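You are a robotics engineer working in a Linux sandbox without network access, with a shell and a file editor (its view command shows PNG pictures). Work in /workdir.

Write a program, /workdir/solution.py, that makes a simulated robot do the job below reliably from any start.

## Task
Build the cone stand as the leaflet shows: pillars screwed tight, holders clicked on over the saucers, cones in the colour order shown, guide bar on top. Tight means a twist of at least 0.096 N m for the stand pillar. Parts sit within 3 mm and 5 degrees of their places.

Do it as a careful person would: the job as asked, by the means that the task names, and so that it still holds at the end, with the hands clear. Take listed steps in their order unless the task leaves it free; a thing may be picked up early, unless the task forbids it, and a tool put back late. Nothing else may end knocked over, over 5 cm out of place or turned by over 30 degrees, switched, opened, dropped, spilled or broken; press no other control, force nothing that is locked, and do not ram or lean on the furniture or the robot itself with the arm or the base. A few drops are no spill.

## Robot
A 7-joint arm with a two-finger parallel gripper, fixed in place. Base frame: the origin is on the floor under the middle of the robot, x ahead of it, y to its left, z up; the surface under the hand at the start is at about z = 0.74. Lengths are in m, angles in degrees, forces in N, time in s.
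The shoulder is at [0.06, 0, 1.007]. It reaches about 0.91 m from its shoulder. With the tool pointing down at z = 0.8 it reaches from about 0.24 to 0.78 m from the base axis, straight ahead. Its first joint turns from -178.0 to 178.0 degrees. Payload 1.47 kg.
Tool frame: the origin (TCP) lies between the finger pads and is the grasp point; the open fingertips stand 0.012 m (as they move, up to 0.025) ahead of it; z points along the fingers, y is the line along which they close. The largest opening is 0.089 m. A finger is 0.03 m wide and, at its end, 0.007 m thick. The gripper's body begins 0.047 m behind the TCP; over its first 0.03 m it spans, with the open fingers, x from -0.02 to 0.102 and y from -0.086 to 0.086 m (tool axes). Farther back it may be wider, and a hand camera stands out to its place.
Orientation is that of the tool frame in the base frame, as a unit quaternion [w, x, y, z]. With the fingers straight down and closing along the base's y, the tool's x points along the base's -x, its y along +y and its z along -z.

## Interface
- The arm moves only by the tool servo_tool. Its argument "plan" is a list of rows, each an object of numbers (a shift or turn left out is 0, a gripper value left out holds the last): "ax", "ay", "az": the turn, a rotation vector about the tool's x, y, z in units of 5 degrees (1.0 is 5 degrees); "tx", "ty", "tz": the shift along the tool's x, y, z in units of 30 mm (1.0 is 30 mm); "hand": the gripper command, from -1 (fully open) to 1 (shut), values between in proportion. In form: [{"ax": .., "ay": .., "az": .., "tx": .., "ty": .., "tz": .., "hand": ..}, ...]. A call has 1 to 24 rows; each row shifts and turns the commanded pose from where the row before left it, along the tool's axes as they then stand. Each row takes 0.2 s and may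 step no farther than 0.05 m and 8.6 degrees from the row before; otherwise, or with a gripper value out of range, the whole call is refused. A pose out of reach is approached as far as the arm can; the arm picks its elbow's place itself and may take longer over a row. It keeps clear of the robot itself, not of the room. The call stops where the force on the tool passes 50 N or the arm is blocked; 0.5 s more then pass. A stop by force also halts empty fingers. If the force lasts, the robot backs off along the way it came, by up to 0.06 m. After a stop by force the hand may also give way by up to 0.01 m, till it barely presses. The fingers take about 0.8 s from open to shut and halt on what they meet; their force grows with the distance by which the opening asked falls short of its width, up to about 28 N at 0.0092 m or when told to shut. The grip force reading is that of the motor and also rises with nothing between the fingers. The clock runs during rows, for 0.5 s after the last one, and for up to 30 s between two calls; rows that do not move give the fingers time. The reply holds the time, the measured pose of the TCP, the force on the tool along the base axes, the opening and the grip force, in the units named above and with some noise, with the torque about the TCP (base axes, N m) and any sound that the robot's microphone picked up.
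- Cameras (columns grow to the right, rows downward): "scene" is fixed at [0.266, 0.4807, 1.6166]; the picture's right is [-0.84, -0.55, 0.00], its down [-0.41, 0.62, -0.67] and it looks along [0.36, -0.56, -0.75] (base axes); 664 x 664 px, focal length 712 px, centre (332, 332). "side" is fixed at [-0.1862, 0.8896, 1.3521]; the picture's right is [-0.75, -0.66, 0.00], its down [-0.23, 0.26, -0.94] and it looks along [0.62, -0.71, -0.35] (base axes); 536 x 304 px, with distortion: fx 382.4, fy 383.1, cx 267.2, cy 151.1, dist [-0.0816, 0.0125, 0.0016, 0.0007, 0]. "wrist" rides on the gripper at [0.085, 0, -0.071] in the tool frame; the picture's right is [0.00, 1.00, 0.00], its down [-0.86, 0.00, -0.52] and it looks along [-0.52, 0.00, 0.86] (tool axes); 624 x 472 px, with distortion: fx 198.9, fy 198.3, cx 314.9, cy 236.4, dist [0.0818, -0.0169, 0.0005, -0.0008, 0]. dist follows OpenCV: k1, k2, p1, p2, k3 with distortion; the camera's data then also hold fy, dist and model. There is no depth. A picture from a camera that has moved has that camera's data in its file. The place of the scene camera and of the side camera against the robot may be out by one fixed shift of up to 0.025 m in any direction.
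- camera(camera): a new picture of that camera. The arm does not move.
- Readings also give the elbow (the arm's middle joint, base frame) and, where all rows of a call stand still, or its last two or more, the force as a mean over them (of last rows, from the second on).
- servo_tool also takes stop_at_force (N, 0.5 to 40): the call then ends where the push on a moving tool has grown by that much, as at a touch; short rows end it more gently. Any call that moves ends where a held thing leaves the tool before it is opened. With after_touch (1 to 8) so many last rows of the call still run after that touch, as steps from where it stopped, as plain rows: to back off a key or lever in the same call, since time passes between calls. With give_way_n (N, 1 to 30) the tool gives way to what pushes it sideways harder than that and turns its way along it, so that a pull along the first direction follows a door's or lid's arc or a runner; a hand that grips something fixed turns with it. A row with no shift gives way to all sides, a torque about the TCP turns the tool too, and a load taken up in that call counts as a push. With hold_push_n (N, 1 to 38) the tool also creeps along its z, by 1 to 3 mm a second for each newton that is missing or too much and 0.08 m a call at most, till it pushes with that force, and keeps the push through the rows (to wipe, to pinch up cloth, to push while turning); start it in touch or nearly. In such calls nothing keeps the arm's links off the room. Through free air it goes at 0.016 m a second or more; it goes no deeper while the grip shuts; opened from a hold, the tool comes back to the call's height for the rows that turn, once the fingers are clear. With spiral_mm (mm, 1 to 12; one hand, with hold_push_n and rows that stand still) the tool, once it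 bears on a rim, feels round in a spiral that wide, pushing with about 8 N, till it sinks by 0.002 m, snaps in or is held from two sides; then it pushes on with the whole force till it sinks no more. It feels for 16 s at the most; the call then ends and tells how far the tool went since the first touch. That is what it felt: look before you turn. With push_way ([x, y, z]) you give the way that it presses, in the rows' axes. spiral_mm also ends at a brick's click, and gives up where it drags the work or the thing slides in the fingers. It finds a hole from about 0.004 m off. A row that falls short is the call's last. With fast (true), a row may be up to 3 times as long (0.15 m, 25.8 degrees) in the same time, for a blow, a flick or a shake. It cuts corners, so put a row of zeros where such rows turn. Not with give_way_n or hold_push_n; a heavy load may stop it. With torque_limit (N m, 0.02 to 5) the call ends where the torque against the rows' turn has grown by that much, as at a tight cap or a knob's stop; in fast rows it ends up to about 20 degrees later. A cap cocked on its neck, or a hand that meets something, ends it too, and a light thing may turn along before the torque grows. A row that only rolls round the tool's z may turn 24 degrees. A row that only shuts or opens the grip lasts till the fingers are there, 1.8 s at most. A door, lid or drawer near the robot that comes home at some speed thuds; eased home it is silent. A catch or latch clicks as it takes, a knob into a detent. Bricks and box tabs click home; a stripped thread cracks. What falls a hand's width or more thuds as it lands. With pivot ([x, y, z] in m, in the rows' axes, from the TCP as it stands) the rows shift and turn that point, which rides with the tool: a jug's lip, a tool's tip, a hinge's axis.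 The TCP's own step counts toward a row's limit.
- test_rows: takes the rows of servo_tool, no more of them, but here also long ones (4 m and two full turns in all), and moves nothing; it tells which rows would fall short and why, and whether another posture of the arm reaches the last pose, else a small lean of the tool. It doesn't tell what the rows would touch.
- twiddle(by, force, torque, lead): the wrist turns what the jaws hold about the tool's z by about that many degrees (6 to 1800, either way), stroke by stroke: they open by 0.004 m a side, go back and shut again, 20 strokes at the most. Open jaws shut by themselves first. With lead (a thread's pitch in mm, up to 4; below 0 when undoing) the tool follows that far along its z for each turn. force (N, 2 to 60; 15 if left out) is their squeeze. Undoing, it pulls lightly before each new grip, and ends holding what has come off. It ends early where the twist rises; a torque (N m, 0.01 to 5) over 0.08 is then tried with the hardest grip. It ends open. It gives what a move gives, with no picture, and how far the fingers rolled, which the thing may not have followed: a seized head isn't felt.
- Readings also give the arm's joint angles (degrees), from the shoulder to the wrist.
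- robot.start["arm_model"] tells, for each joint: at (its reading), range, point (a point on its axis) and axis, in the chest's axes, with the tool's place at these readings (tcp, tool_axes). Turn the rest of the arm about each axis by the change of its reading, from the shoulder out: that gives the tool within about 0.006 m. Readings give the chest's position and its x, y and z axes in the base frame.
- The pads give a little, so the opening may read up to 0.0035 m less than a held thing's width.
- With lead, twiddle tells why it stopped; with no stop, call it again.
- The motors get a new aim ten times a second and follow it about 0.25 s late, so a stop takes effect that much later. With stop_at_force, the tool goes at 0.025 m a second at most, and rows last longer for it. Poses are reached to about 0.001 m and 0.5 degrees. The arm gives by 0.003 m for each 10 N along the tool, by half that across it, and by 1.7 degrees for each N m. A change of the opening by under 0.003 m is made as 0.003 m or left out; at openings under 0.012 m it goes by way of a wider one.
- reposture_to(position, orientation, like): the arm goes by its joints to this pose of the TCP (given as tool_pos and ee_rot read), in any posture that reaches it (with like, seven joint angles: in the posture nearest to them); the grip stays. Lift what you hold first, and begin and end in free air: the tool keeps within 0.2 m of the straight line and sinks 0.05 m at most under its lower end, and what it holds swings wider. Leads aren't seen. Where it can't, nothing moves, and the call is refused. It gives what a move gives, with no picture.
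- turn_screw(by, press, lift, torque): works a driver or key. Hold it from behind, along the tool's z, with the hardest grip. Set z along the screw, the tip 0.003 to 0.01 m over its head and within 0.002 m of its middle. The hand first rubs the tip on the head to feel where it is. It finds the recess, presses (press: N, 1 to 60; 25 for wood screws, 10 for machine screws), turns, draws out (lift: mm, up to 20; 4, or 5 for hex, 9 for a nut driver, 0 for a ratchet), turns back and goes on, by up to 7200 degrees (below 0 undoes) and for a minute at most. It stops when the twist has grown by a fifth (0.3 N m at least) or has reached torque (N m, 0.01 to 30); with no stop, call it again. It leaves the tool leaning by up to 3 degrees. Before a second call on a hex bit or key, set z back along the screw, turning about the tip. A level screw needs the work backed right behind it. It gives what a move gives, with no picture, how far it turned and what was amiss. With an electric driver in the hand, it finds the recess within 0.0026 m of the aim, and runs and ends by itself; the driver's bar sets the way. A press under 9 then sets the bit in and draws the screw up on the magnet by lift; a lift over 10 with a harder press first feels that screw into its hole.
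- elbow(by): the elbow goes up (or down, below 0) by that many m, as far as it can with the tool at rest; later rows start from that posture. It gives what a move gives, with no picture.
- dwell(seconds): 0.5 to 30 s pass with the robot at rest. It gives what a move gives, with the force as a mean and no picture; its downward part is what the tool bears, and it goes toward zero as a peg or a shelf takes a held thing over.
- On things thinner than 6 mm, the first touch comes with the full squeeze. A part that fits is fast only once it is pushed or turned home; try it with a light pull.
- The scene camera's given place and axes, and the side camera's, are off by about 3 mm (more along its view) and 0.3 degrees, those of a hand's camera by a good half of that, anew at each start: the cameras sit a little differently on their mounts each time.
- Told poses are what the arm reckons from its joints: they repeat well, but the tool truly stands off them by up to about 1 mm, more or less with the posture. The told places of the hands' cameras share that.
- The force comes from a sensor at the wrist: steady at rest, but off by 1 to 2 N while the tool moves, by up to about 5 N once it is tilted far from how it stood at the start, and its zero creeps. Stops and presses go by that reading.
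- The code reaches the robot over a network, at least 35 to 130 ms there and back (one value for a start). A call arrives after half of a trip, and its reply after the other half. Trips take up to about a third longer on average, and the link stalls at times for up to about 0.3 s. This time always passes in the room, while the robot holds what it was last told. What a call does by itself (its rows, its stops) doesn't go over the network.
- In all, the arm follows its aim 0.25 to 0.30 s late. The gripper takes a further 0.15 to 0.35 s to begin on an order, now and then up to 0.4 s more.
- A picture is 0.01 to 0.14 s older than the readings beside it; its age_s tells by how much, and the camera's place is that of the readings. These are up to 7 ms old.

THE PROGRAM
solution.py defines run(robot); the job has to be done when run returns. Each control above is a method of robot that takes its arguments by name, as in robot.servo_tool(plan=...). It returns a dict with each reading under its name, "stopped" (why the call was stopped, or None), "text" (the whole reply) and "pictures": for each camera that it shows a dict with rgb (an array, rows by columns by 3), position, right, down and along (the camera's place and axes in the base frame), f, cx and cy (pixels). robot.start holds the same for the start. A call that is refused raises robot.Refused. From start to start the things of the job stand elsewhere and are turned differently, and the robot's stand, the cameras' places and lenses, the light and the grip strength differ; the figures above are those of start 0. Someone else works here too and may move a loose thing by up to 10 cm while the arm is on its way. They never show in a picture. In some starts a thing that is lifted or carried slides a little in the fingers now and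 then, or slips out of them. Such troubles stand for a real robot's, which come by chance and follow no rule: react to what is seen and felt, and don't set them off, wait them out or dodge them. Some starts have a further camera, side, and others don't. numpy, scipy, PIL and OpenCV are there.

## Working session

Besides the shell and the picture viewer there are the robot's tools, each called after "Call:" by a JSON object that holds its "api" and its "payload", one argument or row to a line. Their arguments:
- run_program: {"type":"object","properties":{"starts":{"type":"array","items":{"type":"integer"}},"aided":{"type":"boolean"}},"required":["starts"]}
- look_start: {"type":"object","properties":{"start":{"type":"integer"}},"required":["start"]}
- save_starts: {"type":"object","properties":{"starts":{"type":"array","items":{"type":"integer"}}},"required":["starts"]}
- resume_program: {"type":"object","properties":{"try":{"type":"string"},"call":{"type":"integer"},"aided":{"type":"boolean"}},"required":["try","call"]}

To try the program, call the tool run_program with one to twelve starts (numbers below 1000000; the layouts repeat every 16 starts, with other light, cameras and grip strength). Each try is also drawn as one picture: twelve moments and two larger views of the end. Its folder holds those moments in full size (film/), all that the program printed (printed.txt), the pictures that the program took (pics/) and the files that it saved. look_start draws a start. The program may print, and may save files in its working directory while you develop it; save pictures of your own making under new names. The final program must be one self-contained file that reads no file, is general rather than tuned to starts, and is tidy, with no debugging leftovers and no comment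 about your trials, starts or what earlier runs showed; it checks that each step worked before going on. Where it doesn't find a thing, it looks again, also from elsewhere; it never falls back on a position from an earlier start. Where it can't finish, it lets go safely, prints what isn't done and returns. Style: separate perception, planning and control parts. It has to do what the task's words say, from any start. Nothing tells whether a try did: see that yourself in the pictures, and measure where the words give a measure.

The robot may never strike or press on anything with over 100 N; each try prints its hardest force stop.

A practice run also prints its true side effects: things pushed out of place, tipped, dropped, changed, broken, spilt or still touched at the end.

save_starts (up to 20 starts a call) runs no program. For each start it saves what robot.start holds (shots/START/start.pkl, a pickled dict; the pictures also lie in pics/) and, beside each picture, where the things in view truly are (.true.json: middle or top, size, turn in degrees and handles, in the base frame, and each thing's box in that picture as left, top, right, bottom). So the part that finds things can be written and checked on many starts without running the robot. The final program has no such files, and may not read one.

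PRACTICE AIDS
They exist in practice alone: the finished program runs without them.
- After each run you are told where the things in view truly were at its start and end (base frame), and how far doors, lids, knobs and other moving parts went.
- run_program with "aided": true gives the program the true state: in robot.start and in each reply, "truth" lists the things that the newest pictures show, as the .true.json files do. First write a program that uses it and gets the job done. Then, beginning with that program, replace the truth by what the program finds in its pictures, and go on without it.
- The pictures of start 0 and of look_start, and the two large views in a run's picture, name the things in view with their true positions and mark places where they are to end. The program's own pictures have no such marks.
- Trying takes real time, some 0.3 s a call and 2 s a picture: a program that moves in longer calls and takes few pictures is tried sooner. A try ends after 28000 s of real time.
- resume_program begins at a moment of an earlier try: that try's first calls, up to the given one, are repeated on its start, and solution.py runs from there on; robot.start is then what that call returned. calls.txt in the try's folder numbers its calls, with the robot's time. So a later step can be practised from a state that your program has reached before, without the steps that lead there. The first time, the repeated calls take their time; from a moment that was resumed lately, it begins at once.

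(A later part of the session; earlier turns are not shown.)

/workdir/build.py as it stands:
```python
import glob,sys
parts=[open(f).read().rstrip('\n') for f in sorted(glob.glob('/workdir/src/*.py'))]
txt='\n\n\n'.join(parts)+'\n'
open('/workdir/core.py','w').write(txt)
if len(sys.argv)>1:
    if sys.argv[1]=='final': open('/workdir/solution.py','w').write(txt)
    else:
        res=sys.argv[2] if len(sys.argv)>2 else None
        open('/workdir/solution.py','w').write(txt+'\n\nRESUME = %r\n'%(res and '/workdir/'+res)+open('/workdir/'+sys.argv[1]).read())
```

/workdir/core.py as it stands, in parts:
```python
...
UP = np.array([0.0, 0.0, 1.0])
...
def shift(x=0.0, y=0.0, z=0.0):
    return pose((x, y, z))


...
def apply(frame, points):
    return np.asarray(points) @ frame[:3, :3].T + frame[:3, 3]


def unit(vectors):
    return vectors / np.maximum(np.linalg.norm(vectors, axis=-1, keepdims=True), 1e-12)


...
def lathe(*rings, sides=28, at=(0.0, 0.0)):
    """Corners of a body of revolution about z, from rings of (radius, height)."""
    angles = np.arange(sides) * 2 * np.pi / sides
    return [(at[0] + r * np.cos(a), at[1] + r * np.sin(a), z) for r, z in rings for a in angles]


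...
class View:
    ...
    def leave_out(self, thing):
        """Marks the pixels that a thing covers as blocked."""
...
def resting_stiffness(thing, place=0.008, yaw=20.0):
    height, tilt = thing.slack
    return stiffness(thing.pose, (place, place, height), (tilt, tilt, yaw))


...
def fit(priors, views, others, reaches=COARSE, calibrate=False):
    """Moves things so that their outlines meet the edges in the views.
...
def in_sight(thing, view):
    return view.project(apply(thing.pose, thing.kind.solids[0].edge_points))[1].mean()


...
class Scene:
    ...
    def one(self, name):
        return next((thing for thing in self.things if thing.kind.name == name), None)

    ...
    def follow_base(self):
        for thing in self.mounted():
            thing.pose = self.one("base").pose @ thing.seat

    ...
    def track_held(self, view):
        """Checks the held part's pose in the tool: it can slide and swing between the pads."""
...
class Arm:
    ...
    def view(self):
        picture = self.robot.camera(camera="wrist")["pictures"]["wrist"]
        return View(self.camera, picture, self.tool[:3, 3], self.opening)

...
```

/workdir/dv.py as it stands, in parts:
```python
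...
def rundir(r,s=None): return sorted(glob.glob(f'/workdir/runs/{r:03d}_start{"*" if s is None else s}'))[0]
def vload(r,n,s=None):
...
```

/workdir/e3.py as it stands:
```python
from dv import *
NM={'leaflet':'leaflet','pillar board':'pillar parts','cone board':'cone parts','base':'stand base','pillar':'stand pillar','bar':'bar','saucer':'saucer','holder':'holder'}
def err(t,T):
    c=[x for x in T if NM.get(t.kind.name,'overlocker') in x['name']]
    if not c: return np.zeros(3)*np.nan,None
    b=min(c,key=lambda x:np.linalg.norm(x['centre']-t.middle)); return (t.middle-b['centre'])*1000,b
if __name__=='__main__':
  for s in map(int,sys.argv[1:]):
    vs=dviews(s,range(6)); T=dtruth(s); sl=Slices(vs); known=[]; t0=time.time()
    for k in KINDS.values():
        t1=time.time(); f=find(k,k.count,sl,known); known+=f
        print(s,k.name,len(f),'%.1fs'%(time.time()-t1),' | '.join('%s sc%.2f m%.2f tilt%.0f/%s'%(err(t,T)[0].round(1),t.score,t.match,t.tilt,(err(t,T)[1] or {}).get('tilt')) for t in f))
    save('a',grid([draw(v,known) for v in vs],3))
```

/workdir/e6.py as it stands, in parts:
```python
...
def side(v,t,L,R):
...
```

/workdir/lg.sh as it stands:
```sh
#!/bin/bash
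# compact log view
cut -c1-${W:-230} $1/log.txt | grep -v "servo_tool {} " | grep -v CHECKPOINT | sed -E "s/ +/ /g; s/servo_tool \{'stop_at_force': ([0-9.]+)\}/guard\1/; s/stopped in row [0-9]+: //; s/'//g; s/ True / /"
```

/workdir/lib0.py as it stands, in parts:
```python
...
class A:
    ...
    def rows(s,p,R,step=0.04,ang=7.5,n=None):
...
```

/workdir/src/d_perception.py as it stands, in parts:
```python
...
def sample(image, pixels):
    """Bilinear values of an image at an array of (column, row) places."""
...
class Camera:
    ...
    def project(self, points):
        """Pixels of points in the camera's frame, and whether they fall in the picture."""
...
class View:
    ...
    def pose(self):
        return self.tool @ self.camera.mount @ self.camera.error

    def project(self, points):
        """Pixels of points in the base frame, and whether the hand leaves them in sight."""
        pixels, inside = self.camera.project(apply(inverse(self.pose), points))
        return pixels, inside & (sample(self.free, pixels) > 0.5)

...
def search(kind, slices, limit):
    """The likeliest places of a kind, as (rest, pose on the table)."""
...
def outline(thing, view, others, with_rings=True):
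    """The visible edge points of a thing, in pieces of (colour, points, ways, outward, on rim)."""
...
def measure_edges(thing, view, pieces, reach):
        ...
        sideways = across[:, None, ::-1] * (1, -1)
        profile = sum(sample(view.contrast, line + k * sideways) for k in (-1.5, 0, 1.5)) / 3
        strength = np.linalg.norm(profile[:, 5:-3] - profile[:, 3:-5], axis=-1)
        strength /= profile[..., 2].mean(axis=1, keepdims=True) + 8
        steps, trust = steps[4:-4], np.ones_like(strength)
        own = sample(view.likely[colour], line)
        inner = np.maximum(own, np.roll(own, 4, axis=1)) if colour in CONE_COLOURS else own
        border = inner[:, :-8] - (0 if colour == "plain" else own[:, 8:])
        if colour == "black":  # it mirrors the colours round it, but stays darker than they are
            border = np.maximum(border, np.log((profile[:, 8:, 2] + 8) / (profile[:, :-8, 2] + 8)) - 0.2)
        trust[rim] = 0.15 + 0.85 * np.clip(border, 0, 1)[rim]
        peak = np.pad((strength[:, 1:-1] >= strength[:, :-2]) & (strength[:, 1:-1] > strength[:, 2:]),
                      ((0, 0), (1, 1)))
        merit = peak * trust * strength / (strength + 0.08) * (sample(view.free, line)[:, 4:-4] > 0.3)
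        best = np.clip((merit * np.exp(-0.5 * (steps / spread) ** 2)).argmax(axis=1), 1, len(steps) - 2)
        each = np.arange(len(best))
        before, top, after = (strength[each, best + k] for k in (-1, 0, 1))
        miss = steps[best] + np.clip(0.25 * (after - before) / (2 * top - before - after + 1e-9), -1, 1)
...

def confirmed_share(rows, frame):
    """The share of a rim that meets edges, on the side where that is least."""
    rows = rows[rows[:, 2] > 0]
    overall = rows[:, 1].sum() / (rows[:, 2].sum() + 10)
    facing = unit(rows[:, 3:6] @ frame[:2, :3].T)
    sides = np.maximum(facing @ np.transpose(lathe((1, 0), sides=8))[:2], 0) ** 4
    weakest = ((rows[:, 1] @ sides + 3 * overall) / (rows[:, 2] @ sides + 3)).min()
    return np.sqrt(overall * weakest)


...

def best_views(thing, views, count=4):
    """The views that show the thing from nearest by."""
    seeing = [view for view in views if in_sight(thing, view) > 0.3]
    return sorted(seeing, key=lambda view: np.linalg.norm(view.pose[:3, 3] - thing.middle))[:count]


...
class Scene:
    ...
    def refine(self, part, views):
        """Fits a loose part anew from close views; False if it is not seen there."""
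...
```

```bash
cd /workdir; python - <<'E'
import re
s=open('src/d_perception.py').read()
s=s.replace('''        if colour == "black":  # it mirrors the colours round it, but stays darker than they are
''','''        if colour == "grey":  # its shaded faces look black
            own = own + sample(view.likely["black"], line)
            border = np.maximum(border, own[:, :-8] - own[:, 8:])
        if colour == "black":  # it mirrors the colours round it, but stays darker than they are
''')
s=s.replace('''def best_views(thing, views, count=4):''','''def filled_share(thing, view):
    """The share of a part's silhouette, just inside its outline, that does not show bare ground."""
    solid = thing.kind.solids[0]
    middle = solid.corners.mean(axis=0)
    pixels, seen = view.project(apply(thing.pose, middle + 0.8 * (solid.edge_points - middle)))
    ground = sample(view.likely["table"] + view.likely["wood"], pixels)
    return (1 - ground)[seen].sum() / (seen.sum() + 1)


def best_views(thing, views, count=4):''')
open('src/d_perception.py','w').write(s)
E
cat > e25.py <<'E'
from dv import *
import re,e3
rng=np.random.default_rng(0)
for rd in sys.argv[1:]:
    r,s=map(int,rd.split(':')); seen=set()
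    for l in open(rundir(r,s)+'/log.txt'):
        m=re.search(r'v(\d+) refine \w+ (\w+)',l)
        if not m: continue
        n=int(m[1]); v,sc,d=vload(r,n,s)
        t=min([t for t in sc.things if t.kind.loose and t.seat is None and t.kind.name.startswith(m[2])],key=lambda t:np.linalg.norm(t.middle-v.tool[:3,3]+UP*.07))
        key=(m[2],tuple((t.middle/.01).round()),round(v.tool[2,3]/.03))
        if key in seen: continue
        seen.add(key); P=t.pose
        def go(dx):
            t.pose=pose(dx)@P; old=S.LEAST_NEAR_MATCH; S.LEAST_NEAR_MATCH=0; sc.refine(t,[v]); e=np.linalg.norm(e3.err(t,d['truth'])[0]) if d['truth'] else -1
            return '%4.1f m%.2f f%.2f'%(e,t.match,filled_share(t,v))
        o=[go(np.zeros(3))]
        for D in (.012,.02,.04):
            a=rng.uniform(0,6.3); o.append(go(D*np.array([np.cos(a),np.sin(a),0])))
        print(s,n,m[2][:3],' | '.join(o))
E
python e25.py 20:1 20:2 20:7 2>&1 | awk 'NR%2==1' | cut -c1-100
```

```text
1 10 pil  0.8 m0.37 f0.04 | 16.4 m0.19 f0.05 | 22.4 m0.16 f0.20 | 40.7 m0.12 f0.37
1 17 pil  0.5 m0.37 f0.09 | 10.6 m0.19 f0.24 | 18.3 m0.23 f0.02 | 38.5 m0.20 f0.39
1 24 sau  0.2 m0.38 f0.99 |  8.2 m0.05 f0.76 | 20.0 m0.03 f0.46 | 39.9 m0.02 f0.31
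1 30 sau  1.0 m0.20 f0.99 |  5.6 m0.06 f0.98 | 18.6 m0.03 f0.65 | 41.2 m0.02 f0.28
1 41 sau  0.8 m0.35 f0.99 | 10.3 m0.05 f0.88 | 20.4 m0.03 f0.54 | 39.7 m0.03 f0.27
1 47 hol  0.6 m0.20 f0.99 |  7.7 m0.08 f0.92 | 17.1 m0.03 f0.47 | 39.4 m0.04 f0.25
1 52 hol  0.4 m0.23 f0.97 | 14.2 m0.02 f0.72 | 14.5 m0.09 f0.69 | 39.2 m0.03 f0.02
1 58 hol  0.8 m0.28 f0.99 |  7.2 m0.04 f0.77 | 17.8 m0.05 f0.65 | 40.1 m0.02 f0.13
1 69 hol  1.0 m0.14 f0.97 | 13.0 m0.04 f0.61 | 20.1 m0.04 f0.64 | 33.9 m0.03 f0.48
1 128 hol  0.7 m0.21 f0.98 | 13.6 m0.09 f0.84 | 14.9 m0.04 f0.48 | 40.5 m0.01 f0.10
1 134 yel  0.4 m0.33 f0.90 |  9.4 m0.06 f0.83 | 19.8 m0.04 f0.51 | 39.2 m0.03 f0.30
1 140 red  0.8 m0.52 f0.96 |  8.0 m0.05 f0.94 | 20.0 m0.04 f0.56 | 40.0 m0.04 f0.34
1 146 tea  2.3 m0.44 f0.89 |  5.6 m0.21 f0.89 | 20.8 m0.05 f0.83 | 41.3 m0.06 f0.29
1 151 tea  0.6 m0.25 f0.94 | 11.2 m0.04 f0.64 | 20.7 m0.04 f0.56 | 40.4 m0.03 f0.34
1 157 bar  0.5 m0.26 f0.99 | 10.2 m0.22 f0.99 | 20.0 m0.04 f0.23 | 38.1 m0.04 f0.13
2 11 pil  1.2 m0.38 f0.06 |  8.4 m0.15 f0.03 | 21.3 m0.18 f0.28 | 39.1 m0.12 f0.21
2 17 pil  0.9 m0.31 f0.08 | 13.0 m0.13 f0.09 | 20.7 m0.15 f0.02 | 40.2 m0.08 f0.05
2 24 sau  1.6 m0.21 f0.99 |  7.0 m0.06 f0.83 | 20.9 m0.04 f0.50 | 35.4 m0.02 f0.39
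2 30 sau  1.4 m0.26 f0.99 |  8.9 m0.07 f0.78 | 19.1 m0.02 f0.48 | 39.0 m0.02 f0.33
2 36 sau  1.5 m0.30 f0.99 |  5.4 m0.09 f0.98 | 18.3 m0.04 f0.58 | 38.1 m0.03 f0.32
2 42 hol  2.2 m0.30 f0.99 |  5.1 m0.10 f0.99 | 12.7 m0.07 f0.93 | 41.6 m0.02 f0.10
2 47 hol  1.4 m0.15 f0.98 | 11.5 m0.11 f0.96 | 19.0 m0.03 f0.63 | 39.8 m0.01 f0.03
2 83 hol  1.2 m0.23 f0.97 |  9.2 m0.12 f0.92 | 14.9 m0.03 f0.49 | 40.6 m0.02 f0.12
2 89 hol  1.1 m0.24 f0.99 |  8.3 m0.13 f0.92 | 18.3 m0.02 f0.57 | 38.8 m0.01 f0.31
2 94 hol  1.1 m0.12 f0.99 |  9.3 m0.05 f0.99 | 21.4 m0.02 f0.48 | 38.2 m0.04 f0.39
7 10 pil  0.9 m0.27 f0.08 |  5.9 m0.22 f0.03 | 23.7 m0.14 f0.27 | 37.2 m0.13 f0.01
7 16 pil  0.8 m0.34 f0.07 | 12.0 m0.12 f0.01 | 21.0 m0.14 f0.01 | 39.4 m0.09 f0.10
7 23 sau  0.5 m0.52 f0.99 |  3.2 m0.11 f0.99 | 20.1 m0.02 f0.49 | 35.0 m0.02 f0.32
7 31 sau  0.3 m0.50 f0.99 | 12.2 m0.04 f0.65 | 19.4 m0.02 f0.49 | 40.0 m0.02 f0.26
7 37 sau  0.5 m0.51 f0.99 |  8.1 m0.06 f0.74 | 20.9 m0.03 f0.47 | 40.5 m0.02 f0.30
7 43 sau  0.4 m0.55 f0.99 | 11.0 m0.04 f0.65 | 14.5 m0.03 f0.56 | 39.5 m0.02 f0.28
7 49 hol  1.7 m0.25 f0.99 |  8.5 m0.03 f0.72 | 19.9 m0.02 f0.33 | 43.7 m0.03 f0.58
7 54 hol  1.1 m0.21 f0.98 | 14.8 m0.04 f0.52 | 14.7 m0.03 f0.49 | 39.3 m0.02 f0.02
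7 60 hol  2.2 m0.22 f0.98 |  5.5 m0.03 f0.75 | 21.0 m0.02 f0.56 | 40.3 m0.02 f0.02
7 66 hol  0.4 m0.17 f0.98 | 14.7 m0.03 f0.52 | 17.2 m0.02 f0.48 | 39.4 m0.02 f0.02
7 72 hol  1.0 m0.23 f0.99 | 10.6 m0.03 f0.94 | 21.0 m0.02 f0.53 | 34.6 m0.02 f0.02
```

```bash
cd /workdir; cat > e26.py <<'E'
from dv import *
import e3
res=[]
for rd in sys.argv[1:]:
    r,s=map(int,rd.split(':'))
    for f in sorted(glob.glob(rundir(r,s)+'/v*.pkl'))[9::2]:
        n=int(f[-7:-4]); v,sc,d=vload(r,n,s)
        if sc.held: v.leave_out(sc.held)
        for t in sc.things:
            if t.kind.loose and t.seat is None and t is not sc.held and t.kind.name!='pillar' and in_sight(t,v)>.7:
                D=np.linalg.norm(t.middle-v.pose[:3,3]); e=np.linalg.norm(e3.err(t,d['truth'])[0]) if d['truth'] else -1
                res.append((filled_share(t,v),D,e,s,n,t.kind.name))
res.sort(); print(len(res))
for x in res[:25]: print('%.2f D%.2f e%.0f'%x[:3],*x[3:])
E
python e26.py 20:1 20:2 20:7
```

```text
490
0.02 D0.37 e70 7 28 saucer
0.02 D0.45 e70 7 26 saucer
0.33 D0.24 e1 1 28 holder
0.40 D0.27 e1 1 54 holder
0.46 D0.15 e37 7 24 saucer
0.49 D0.25 e1 1 26 holder
0.54 D0.45 e1 1 40 teal cone
0.56 D0.69 e1 1 92 teal cone
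0.57 D0.69 e1 1 100 teal cone
0.59 D0.70 e1 1 84 teal cone
0.61 D0.69 e1 1 124 teal cone
0.61 D0.95 e1 1 146 bar
0.61 D0.70 e1 1 114 teal cone
0.62 D0.70 e1 1 14 teal cone
0.62 D0.51 e1 1 22 teal cone
0.64 D0.70 e1 1 122 teal cone
0.64 D0.70 e1 1 68 teal cone
0.64 D0.70 e1 1 76 teal cone
0.67 D0.48 e1 1 20 teal cone
0.76 D0.60 e2 7 24 holder
0.77 D0.60 e1 1 34 saucer
0.77 D0.34 e1 7 82 bar
0.77 D0.34 e1 7 124 bar
0.77 D0.34 e1 7 96 bar
0.78 D0.31 e2 2 112 yellow cone
```

```bash
cd /workdir; cat > e27.py <<'E'
from dv import *
import re
rng=np.random.default_rng(0)
for rd in sys.argv[1:]:
    r,s=map(int,rd.split(':')); o=[]
    for l in open(rundir(r,s)+'/log.txt'):
        m=re.search(r'v(\d+) track',l)
        if not m: continue
        n=int(m[1]); v,sc,d=vload(r,n,s); b=sc.one('base'); P=b.pose
        if sc.held: sc.track_held(v); v.leave_out(sc.held)
        x=[]
        for D in (0,.015,.04):
            a=rng.uniform(0,6.3); b.pose=shift(D*np.cos(a),D*np.sin(a))@P; sc.follow_base(); fit({b:resting_stiffness(b,.005,10.)},[v],sc.things); x.append(b.match)
        o.append(x)
    o=np.array(o); print(rd,len(o),np.sort(o[:,0])[:6].round(2),np.sort(o[:,1])[-6:].round(2),np.sort(o[:,2])[-6:].round(2))
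E
python e27.py 20:1 20:2 20:7; ./lg.sh runs/020_start1 | grep -E "twiddle|hold_push" | cut -c1-330 | head -24
```

```text
20:1 39 [0.21 0.3  0.36 0.45 0.46 0.46] [0.54 0.56 0.57 0.59 0.6  0.62] [0.2  0.21 0.23 0.23 0.25 0.26]
20:2 19 [0.31 0.36 0.37 0.37 0.39 0.41] [0.31 0.4  0.41 0.45 0.49 0.58] [0.19 0.19 0.2  0.2  0.21 0.46]
20:7 22 [0.24 0.29 0.32 0.35 0.35 0.37] [0.45 0.48 0.48 0.49 0.49 0.53] [0.15 0.17 0.18 0.22 0.32 0.5 ]
 38 136.2 twiddle {by: 1800, force: 15, torque: 0.13, lead: 1.25} [0.6221, -0.2125, 0.9022] F [-0.3, -0.1, -0.1] w 0.0262 elz 1.23 J7 154 fingers rolled: 1070.0 | strokes: 7
 39 171.6 twiddle {by: 1800, force: 15, torque: 0.13, lead: 1.25} [0.6216, -0.213, 0.9012] F [-0.6, 0.1, -0.1] w 0.0262 elz 1.24 J7 100 fingers rolled: 331.0 | strokes: 4 | stopped: the twist at the wrist rose to th
 70 278.8 twiddle {by: 1800, force: 15, torque: 0.13, lead: 1.25} [0.6182, 0.0435, 0.9004] F [-0.6, 0.1, -0.1] w 0.0262 elz 1.26 J7 176 fingers rolled: 1090.0 | strokes: 7
 71 321.6 twiddle {by: 1800, force: 15, torque: 0.13, lead: 1.25} [0.6176, 0.0433, 0.9003] F [-0.6, -0.1, 0.2] w 0.0262 elz 1.26 J7 -2 fingers rolled: 343.0 | strokes: 5 | stopped: the twist at the wrist rose to the
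 193 541.3 servo_tool {hold_push_n: 38.0, give_way_n: 1.0} [0.6275, -0.1539, 0.8344] F [-1.2, 0.1, 34.4] w 0.0 elz 1.23 J7 -56 heard: snap
 194 543.5 servo_tool {hold_push_n: 1.0, give_way_n: 1.0} [0.6226, -0.1526, 0.8346] F [-0.7, -0.3, 2.3] w 0.0 elz 1.23 J7 -56 
 241 620.6 servo_tool {hold_push_n: 38.0, give_way_n: 1.0} [0.6208, -0.0848, 0.8345] F [0.8, -0.8, 35.0] w 0.0 elz 1.22 J7 28 heard: snap
 242 622.8 servo_tool {hold_push_n: 1.0, give_way_n: 1.0} [0.616, -0.085, 0.8346] F [-0.5, -0.4, 1.0] w 0.0 elz 1.22 J7 27 
 417 950.5 servo_tool {hold_push_n: 38.0, give_way_n: 1.0} [0.615, -0.016, 0.8343] F [-8.3, -0.9, 38.7] w 0.0 elz 1.22 J7 -38 heard: snap
 418 952.7 servo_tool {hold_push_n: 1.0, give_way_n: 1.0} [0.6094, -0.0177, 0.8345] F [-1.3, 0.0, 1.1] w 0.0 elz 1.22 J7 -39 
```

```bash
cd /workdir; python - <<'E'
s=open('src/d_perception.py').read()
a=s.index('def filled_share'); b=s.index('def best_views')
s=s[:a]+'''def bare_rim(thing, view, others):
    """How much of a thing's rim has bare ground just inside it: overall, and on the worst side."""
    pieces = [piece for piece in outline(thing, view, others, False) if piece[0] == thing.kind.colour]
    if not pieces or thing.kind.colour == "plain":
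        return 0.0, 0.0
    _, points, _, outward, rim = pieces[0]
    inner, outer = (view.project(apply(thing.pose, points + depth * unit(outward)))[0]
                    for depth in (-0.005, 0.008))
    bare = sample(view.likely["table"] + view.likely["wood"], inner)
    if thing.kind.colour == "white":  # white outside of the rim is as wrong
        bare = np.maximum(bare, sample(view.likely["white"], outer))
    sides = by_sides(unit(outer - inner)) * rim[:, None]
    return bare @ rim / (rim.sum() + 3), (bare @ sides / (sides.sum(axis=0) + 2)).max()


'''+s[b:]
s=s.replace('''def confirmed_share(rows, frame):''','''def by_sides(facing):
    """How far each of some directions in a plane belongs to each of eight sides."""
    return np.maximum(facing @ np.transpose(lathe((1, 0), sides=8))[:2], 0) ** 4


def confirmed_share(rows, frame):''')
s=s.replace('''    facing = unit(rows[:, 3:6] @ frame[:2, :3].T)
    sides = np.maximum(facing @ np.transpose(lathe((1, 0), sides=8))[:2], 0) ** 4
''','''    sides = by_sides(unit(rows[:, 3:6] @ frame[:2, :3].T))
''')
open('src/d_perception.py','w').write(s)
E
sed -i "s/x.append(b.match)/x.append(bare_rim(b,v,sc.things)[1] if D==0 or distance(b.pose,P)>.005 else 9)/; s/np.sort(o\[:,0\])\[:6\].round(2),np.sort(o\[:,1\])\[-6:\].round(2),np.sort(o\[:,2\])\[-6:\].round(2)/np.sort(o[:,0])[-6:].round(2),np.sort(o[:,1])[:6].round(2),np.sort(o[:,2])[:6].round(2)/" e27.py; python e27.py 20:1 20:2 20:7
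sed -i "s/filled_share(t,v),D/-bare_rim(t,v,sc.things)[0],D/; s/res\[:25\]/res[:10]/" e26.py; python e26.py 20:1 20:2 20:7 &
sed -i "s/filled_share(t,v))/bare_rim(t,v,sc.things)[1])/" e25.py; python e25.py 20:1 20:2 20:7 > a.log; wait; grep -v pil a.log | awk 'NR%3==1' | cut -c1-100; echo; grep -v pil a.log | awk '{print $6,$1,$2,$3}' | sort | tail -5
```

```text
20:1 39 [0.09 0.1  0.12 0.16 0.17 0.24] [0.55 0.58 0.61 0.62 0.65 0.69] [0.   0.52 0.53 0.6  0.61 0.64]
20:2 19 [0.06 0.07 0.07 0.07 0.08 0.11] [0.34 0.43 0.52 0.61 0.68 0.7 ] [0.06 0.52 0.54 0.64 0.73 0.74]
20:7 22 [0.11 0.12 0.12 0.22 0.22 0.36] [0.22 0.28 0.46 0.55 0.56 0.62] [0.08 0.57 0.58 0.68 0.71 0.81]
490
-0.94 D0.45 e70 7 26 saucer
-0.94 D0.37 e70 7 28 saucer
-0.67 D0.70 e1 1 114 teal cone
-0.66 D0.70 e1 1 84 teal cone
-0.62 D0.70 e1 1 122 teal cone
-0.62 D0.70 e1 1 68 teal cone
-0.58 D0.51 e1 1 22 teal cone
-0.58 D0.45 e1 1 40 teal cone
-0.58 D0.70 e1 1 76 teal cone
-0.57 D0.69 e1 1 92 teal cone
1 23 sau  0.5 m0.41 f0.04 | 11.9 m0.03 f0.81 | 20.3 m0.03 f0.83 | 35.1 m0.03 f0.84
1 30 sau  1.0 m0.20 f0.06 |  5.6 m0.06 f0.09 | 18.6 m0.03 f0.82 | 41.2 m0.02 f0.85
1 46 hol  0.6 m0.20 f0.02 |  6.0 m0.05 f0.77 | 15.3 m0.05 f0.80 | 35.6 m0.03 f0.82
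1 52 hol  0.4 m0.23 f0.06 | 14.2 m0.02 f0.75 | 14.5 m0.09 f0.75 | 39.2 m0.03 f0.88
1 68 hol  0.9 m0.20 f0.05 |  9.7 m0.13 f0.68 | 20.8 m0.03 f0.88 | 43.7 m0.02 f0.78
1 128 hol  0.7 m0.21 f0.06 | 13.6 m0.09 f0.78 | 14.9 m0.04 f0.89 | 40.5 m0.01 f0.76
1 139 red  0.9 m0.52 f0.04 | 12.2 m0.13 f0.82 | 20.6 m0.06 f0.90 | 35.1 m0.03 f0.91
1 146 tea  2.3 m0.44 f0.80 |  5.6 m0.21 f0.81 | 20.8 m0.05 f0.61 | 41.3 m0.06 f0.88
1 156 bar  0.7 m0.29 f0.00 | 12.1 m0.25 f0.22 | 19.1 m0.24 f0.33 | 38.9 m0.04 f0.90
2 24 sau  1.6 m0.21 f0.05 |  7.0 m0.06 f0.70 | 20.9 m0.04 f0.82 | 35.4 m0.02 f0.79
2 35 sau  1.9 m0.32 f0.04 |  6.8 m0.10 f0.71 | 19.0 m0.03 f0.83 | 36.6 m0.02 f0.86
2 42 hol  2.2 m0.30 f0.16 |  5.1 m0.10 f0.13 | 12.7 m0.07 f0.78 | 41.6 m0.02 f0.89
2 54 hol  1.5 m0.22 f0.02 |  5.0 m0.08 f0.04 | 20.6 m0.03 f0.79 | 40.8 m0.01 f0.79
2 89 hol  1.1 m0.24 f0.02 |  8.3 m0.13 f0.65 | 18.3 m0.02 f0.88 | 38.8 m0.01 f0.86
2 108 hol  1.4 m0.17 f0.05 |  8.0 m0.03 f0.44 | 15.7 m0.05 f0.59 | 40.3 m0.01 f0.89
7 31 sau  0.3 m0.50 f0.03 | 12.2 m0.04 f0.80 | 19.4 m0.02 f0.83 | 40.0 m0.02 f0.85
7 38 sau  0.5 m0.31 f0.02 |  7.5 m0.07 f0.74 | 15.8 m0.04 f0.81 | 40.2 m0.02 f0.76
7 49 hol  1.7 m0.25 f0.04 |  8.5 m0.03 f0.82 | 19.9 m0.02 f0.89 | 43.7 m0.03 f0.78
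7 55 hol  0.9 m0.23 f0.03 | 13.1 m0.02 f0.85 | 13.4 m0.03 f0.88 | 38.9 m0.02 f0.86
7 66 hol  0.4 m0.17 f0.02 | 14.7 m0.03 f0.86 | 17.2 m0.02 f0.83 | 39.4 m0.02 f0.88
7 76 hol  0.9 m0.14 f0.03 | 12.1 m0.03 f0.79 | 18.4 m0.02 f0.88 | 41.9 m0.04 f0.72

f0.35 1 133 yel
f0.55 1 151 tea
f0.77 1 150 tea
f0.80 1 146 tea
f0.85 7 24 sau
```

```bash
cd /workdir; python e24.py 20:1 146 150 133 139
```

```text
(no output)
```

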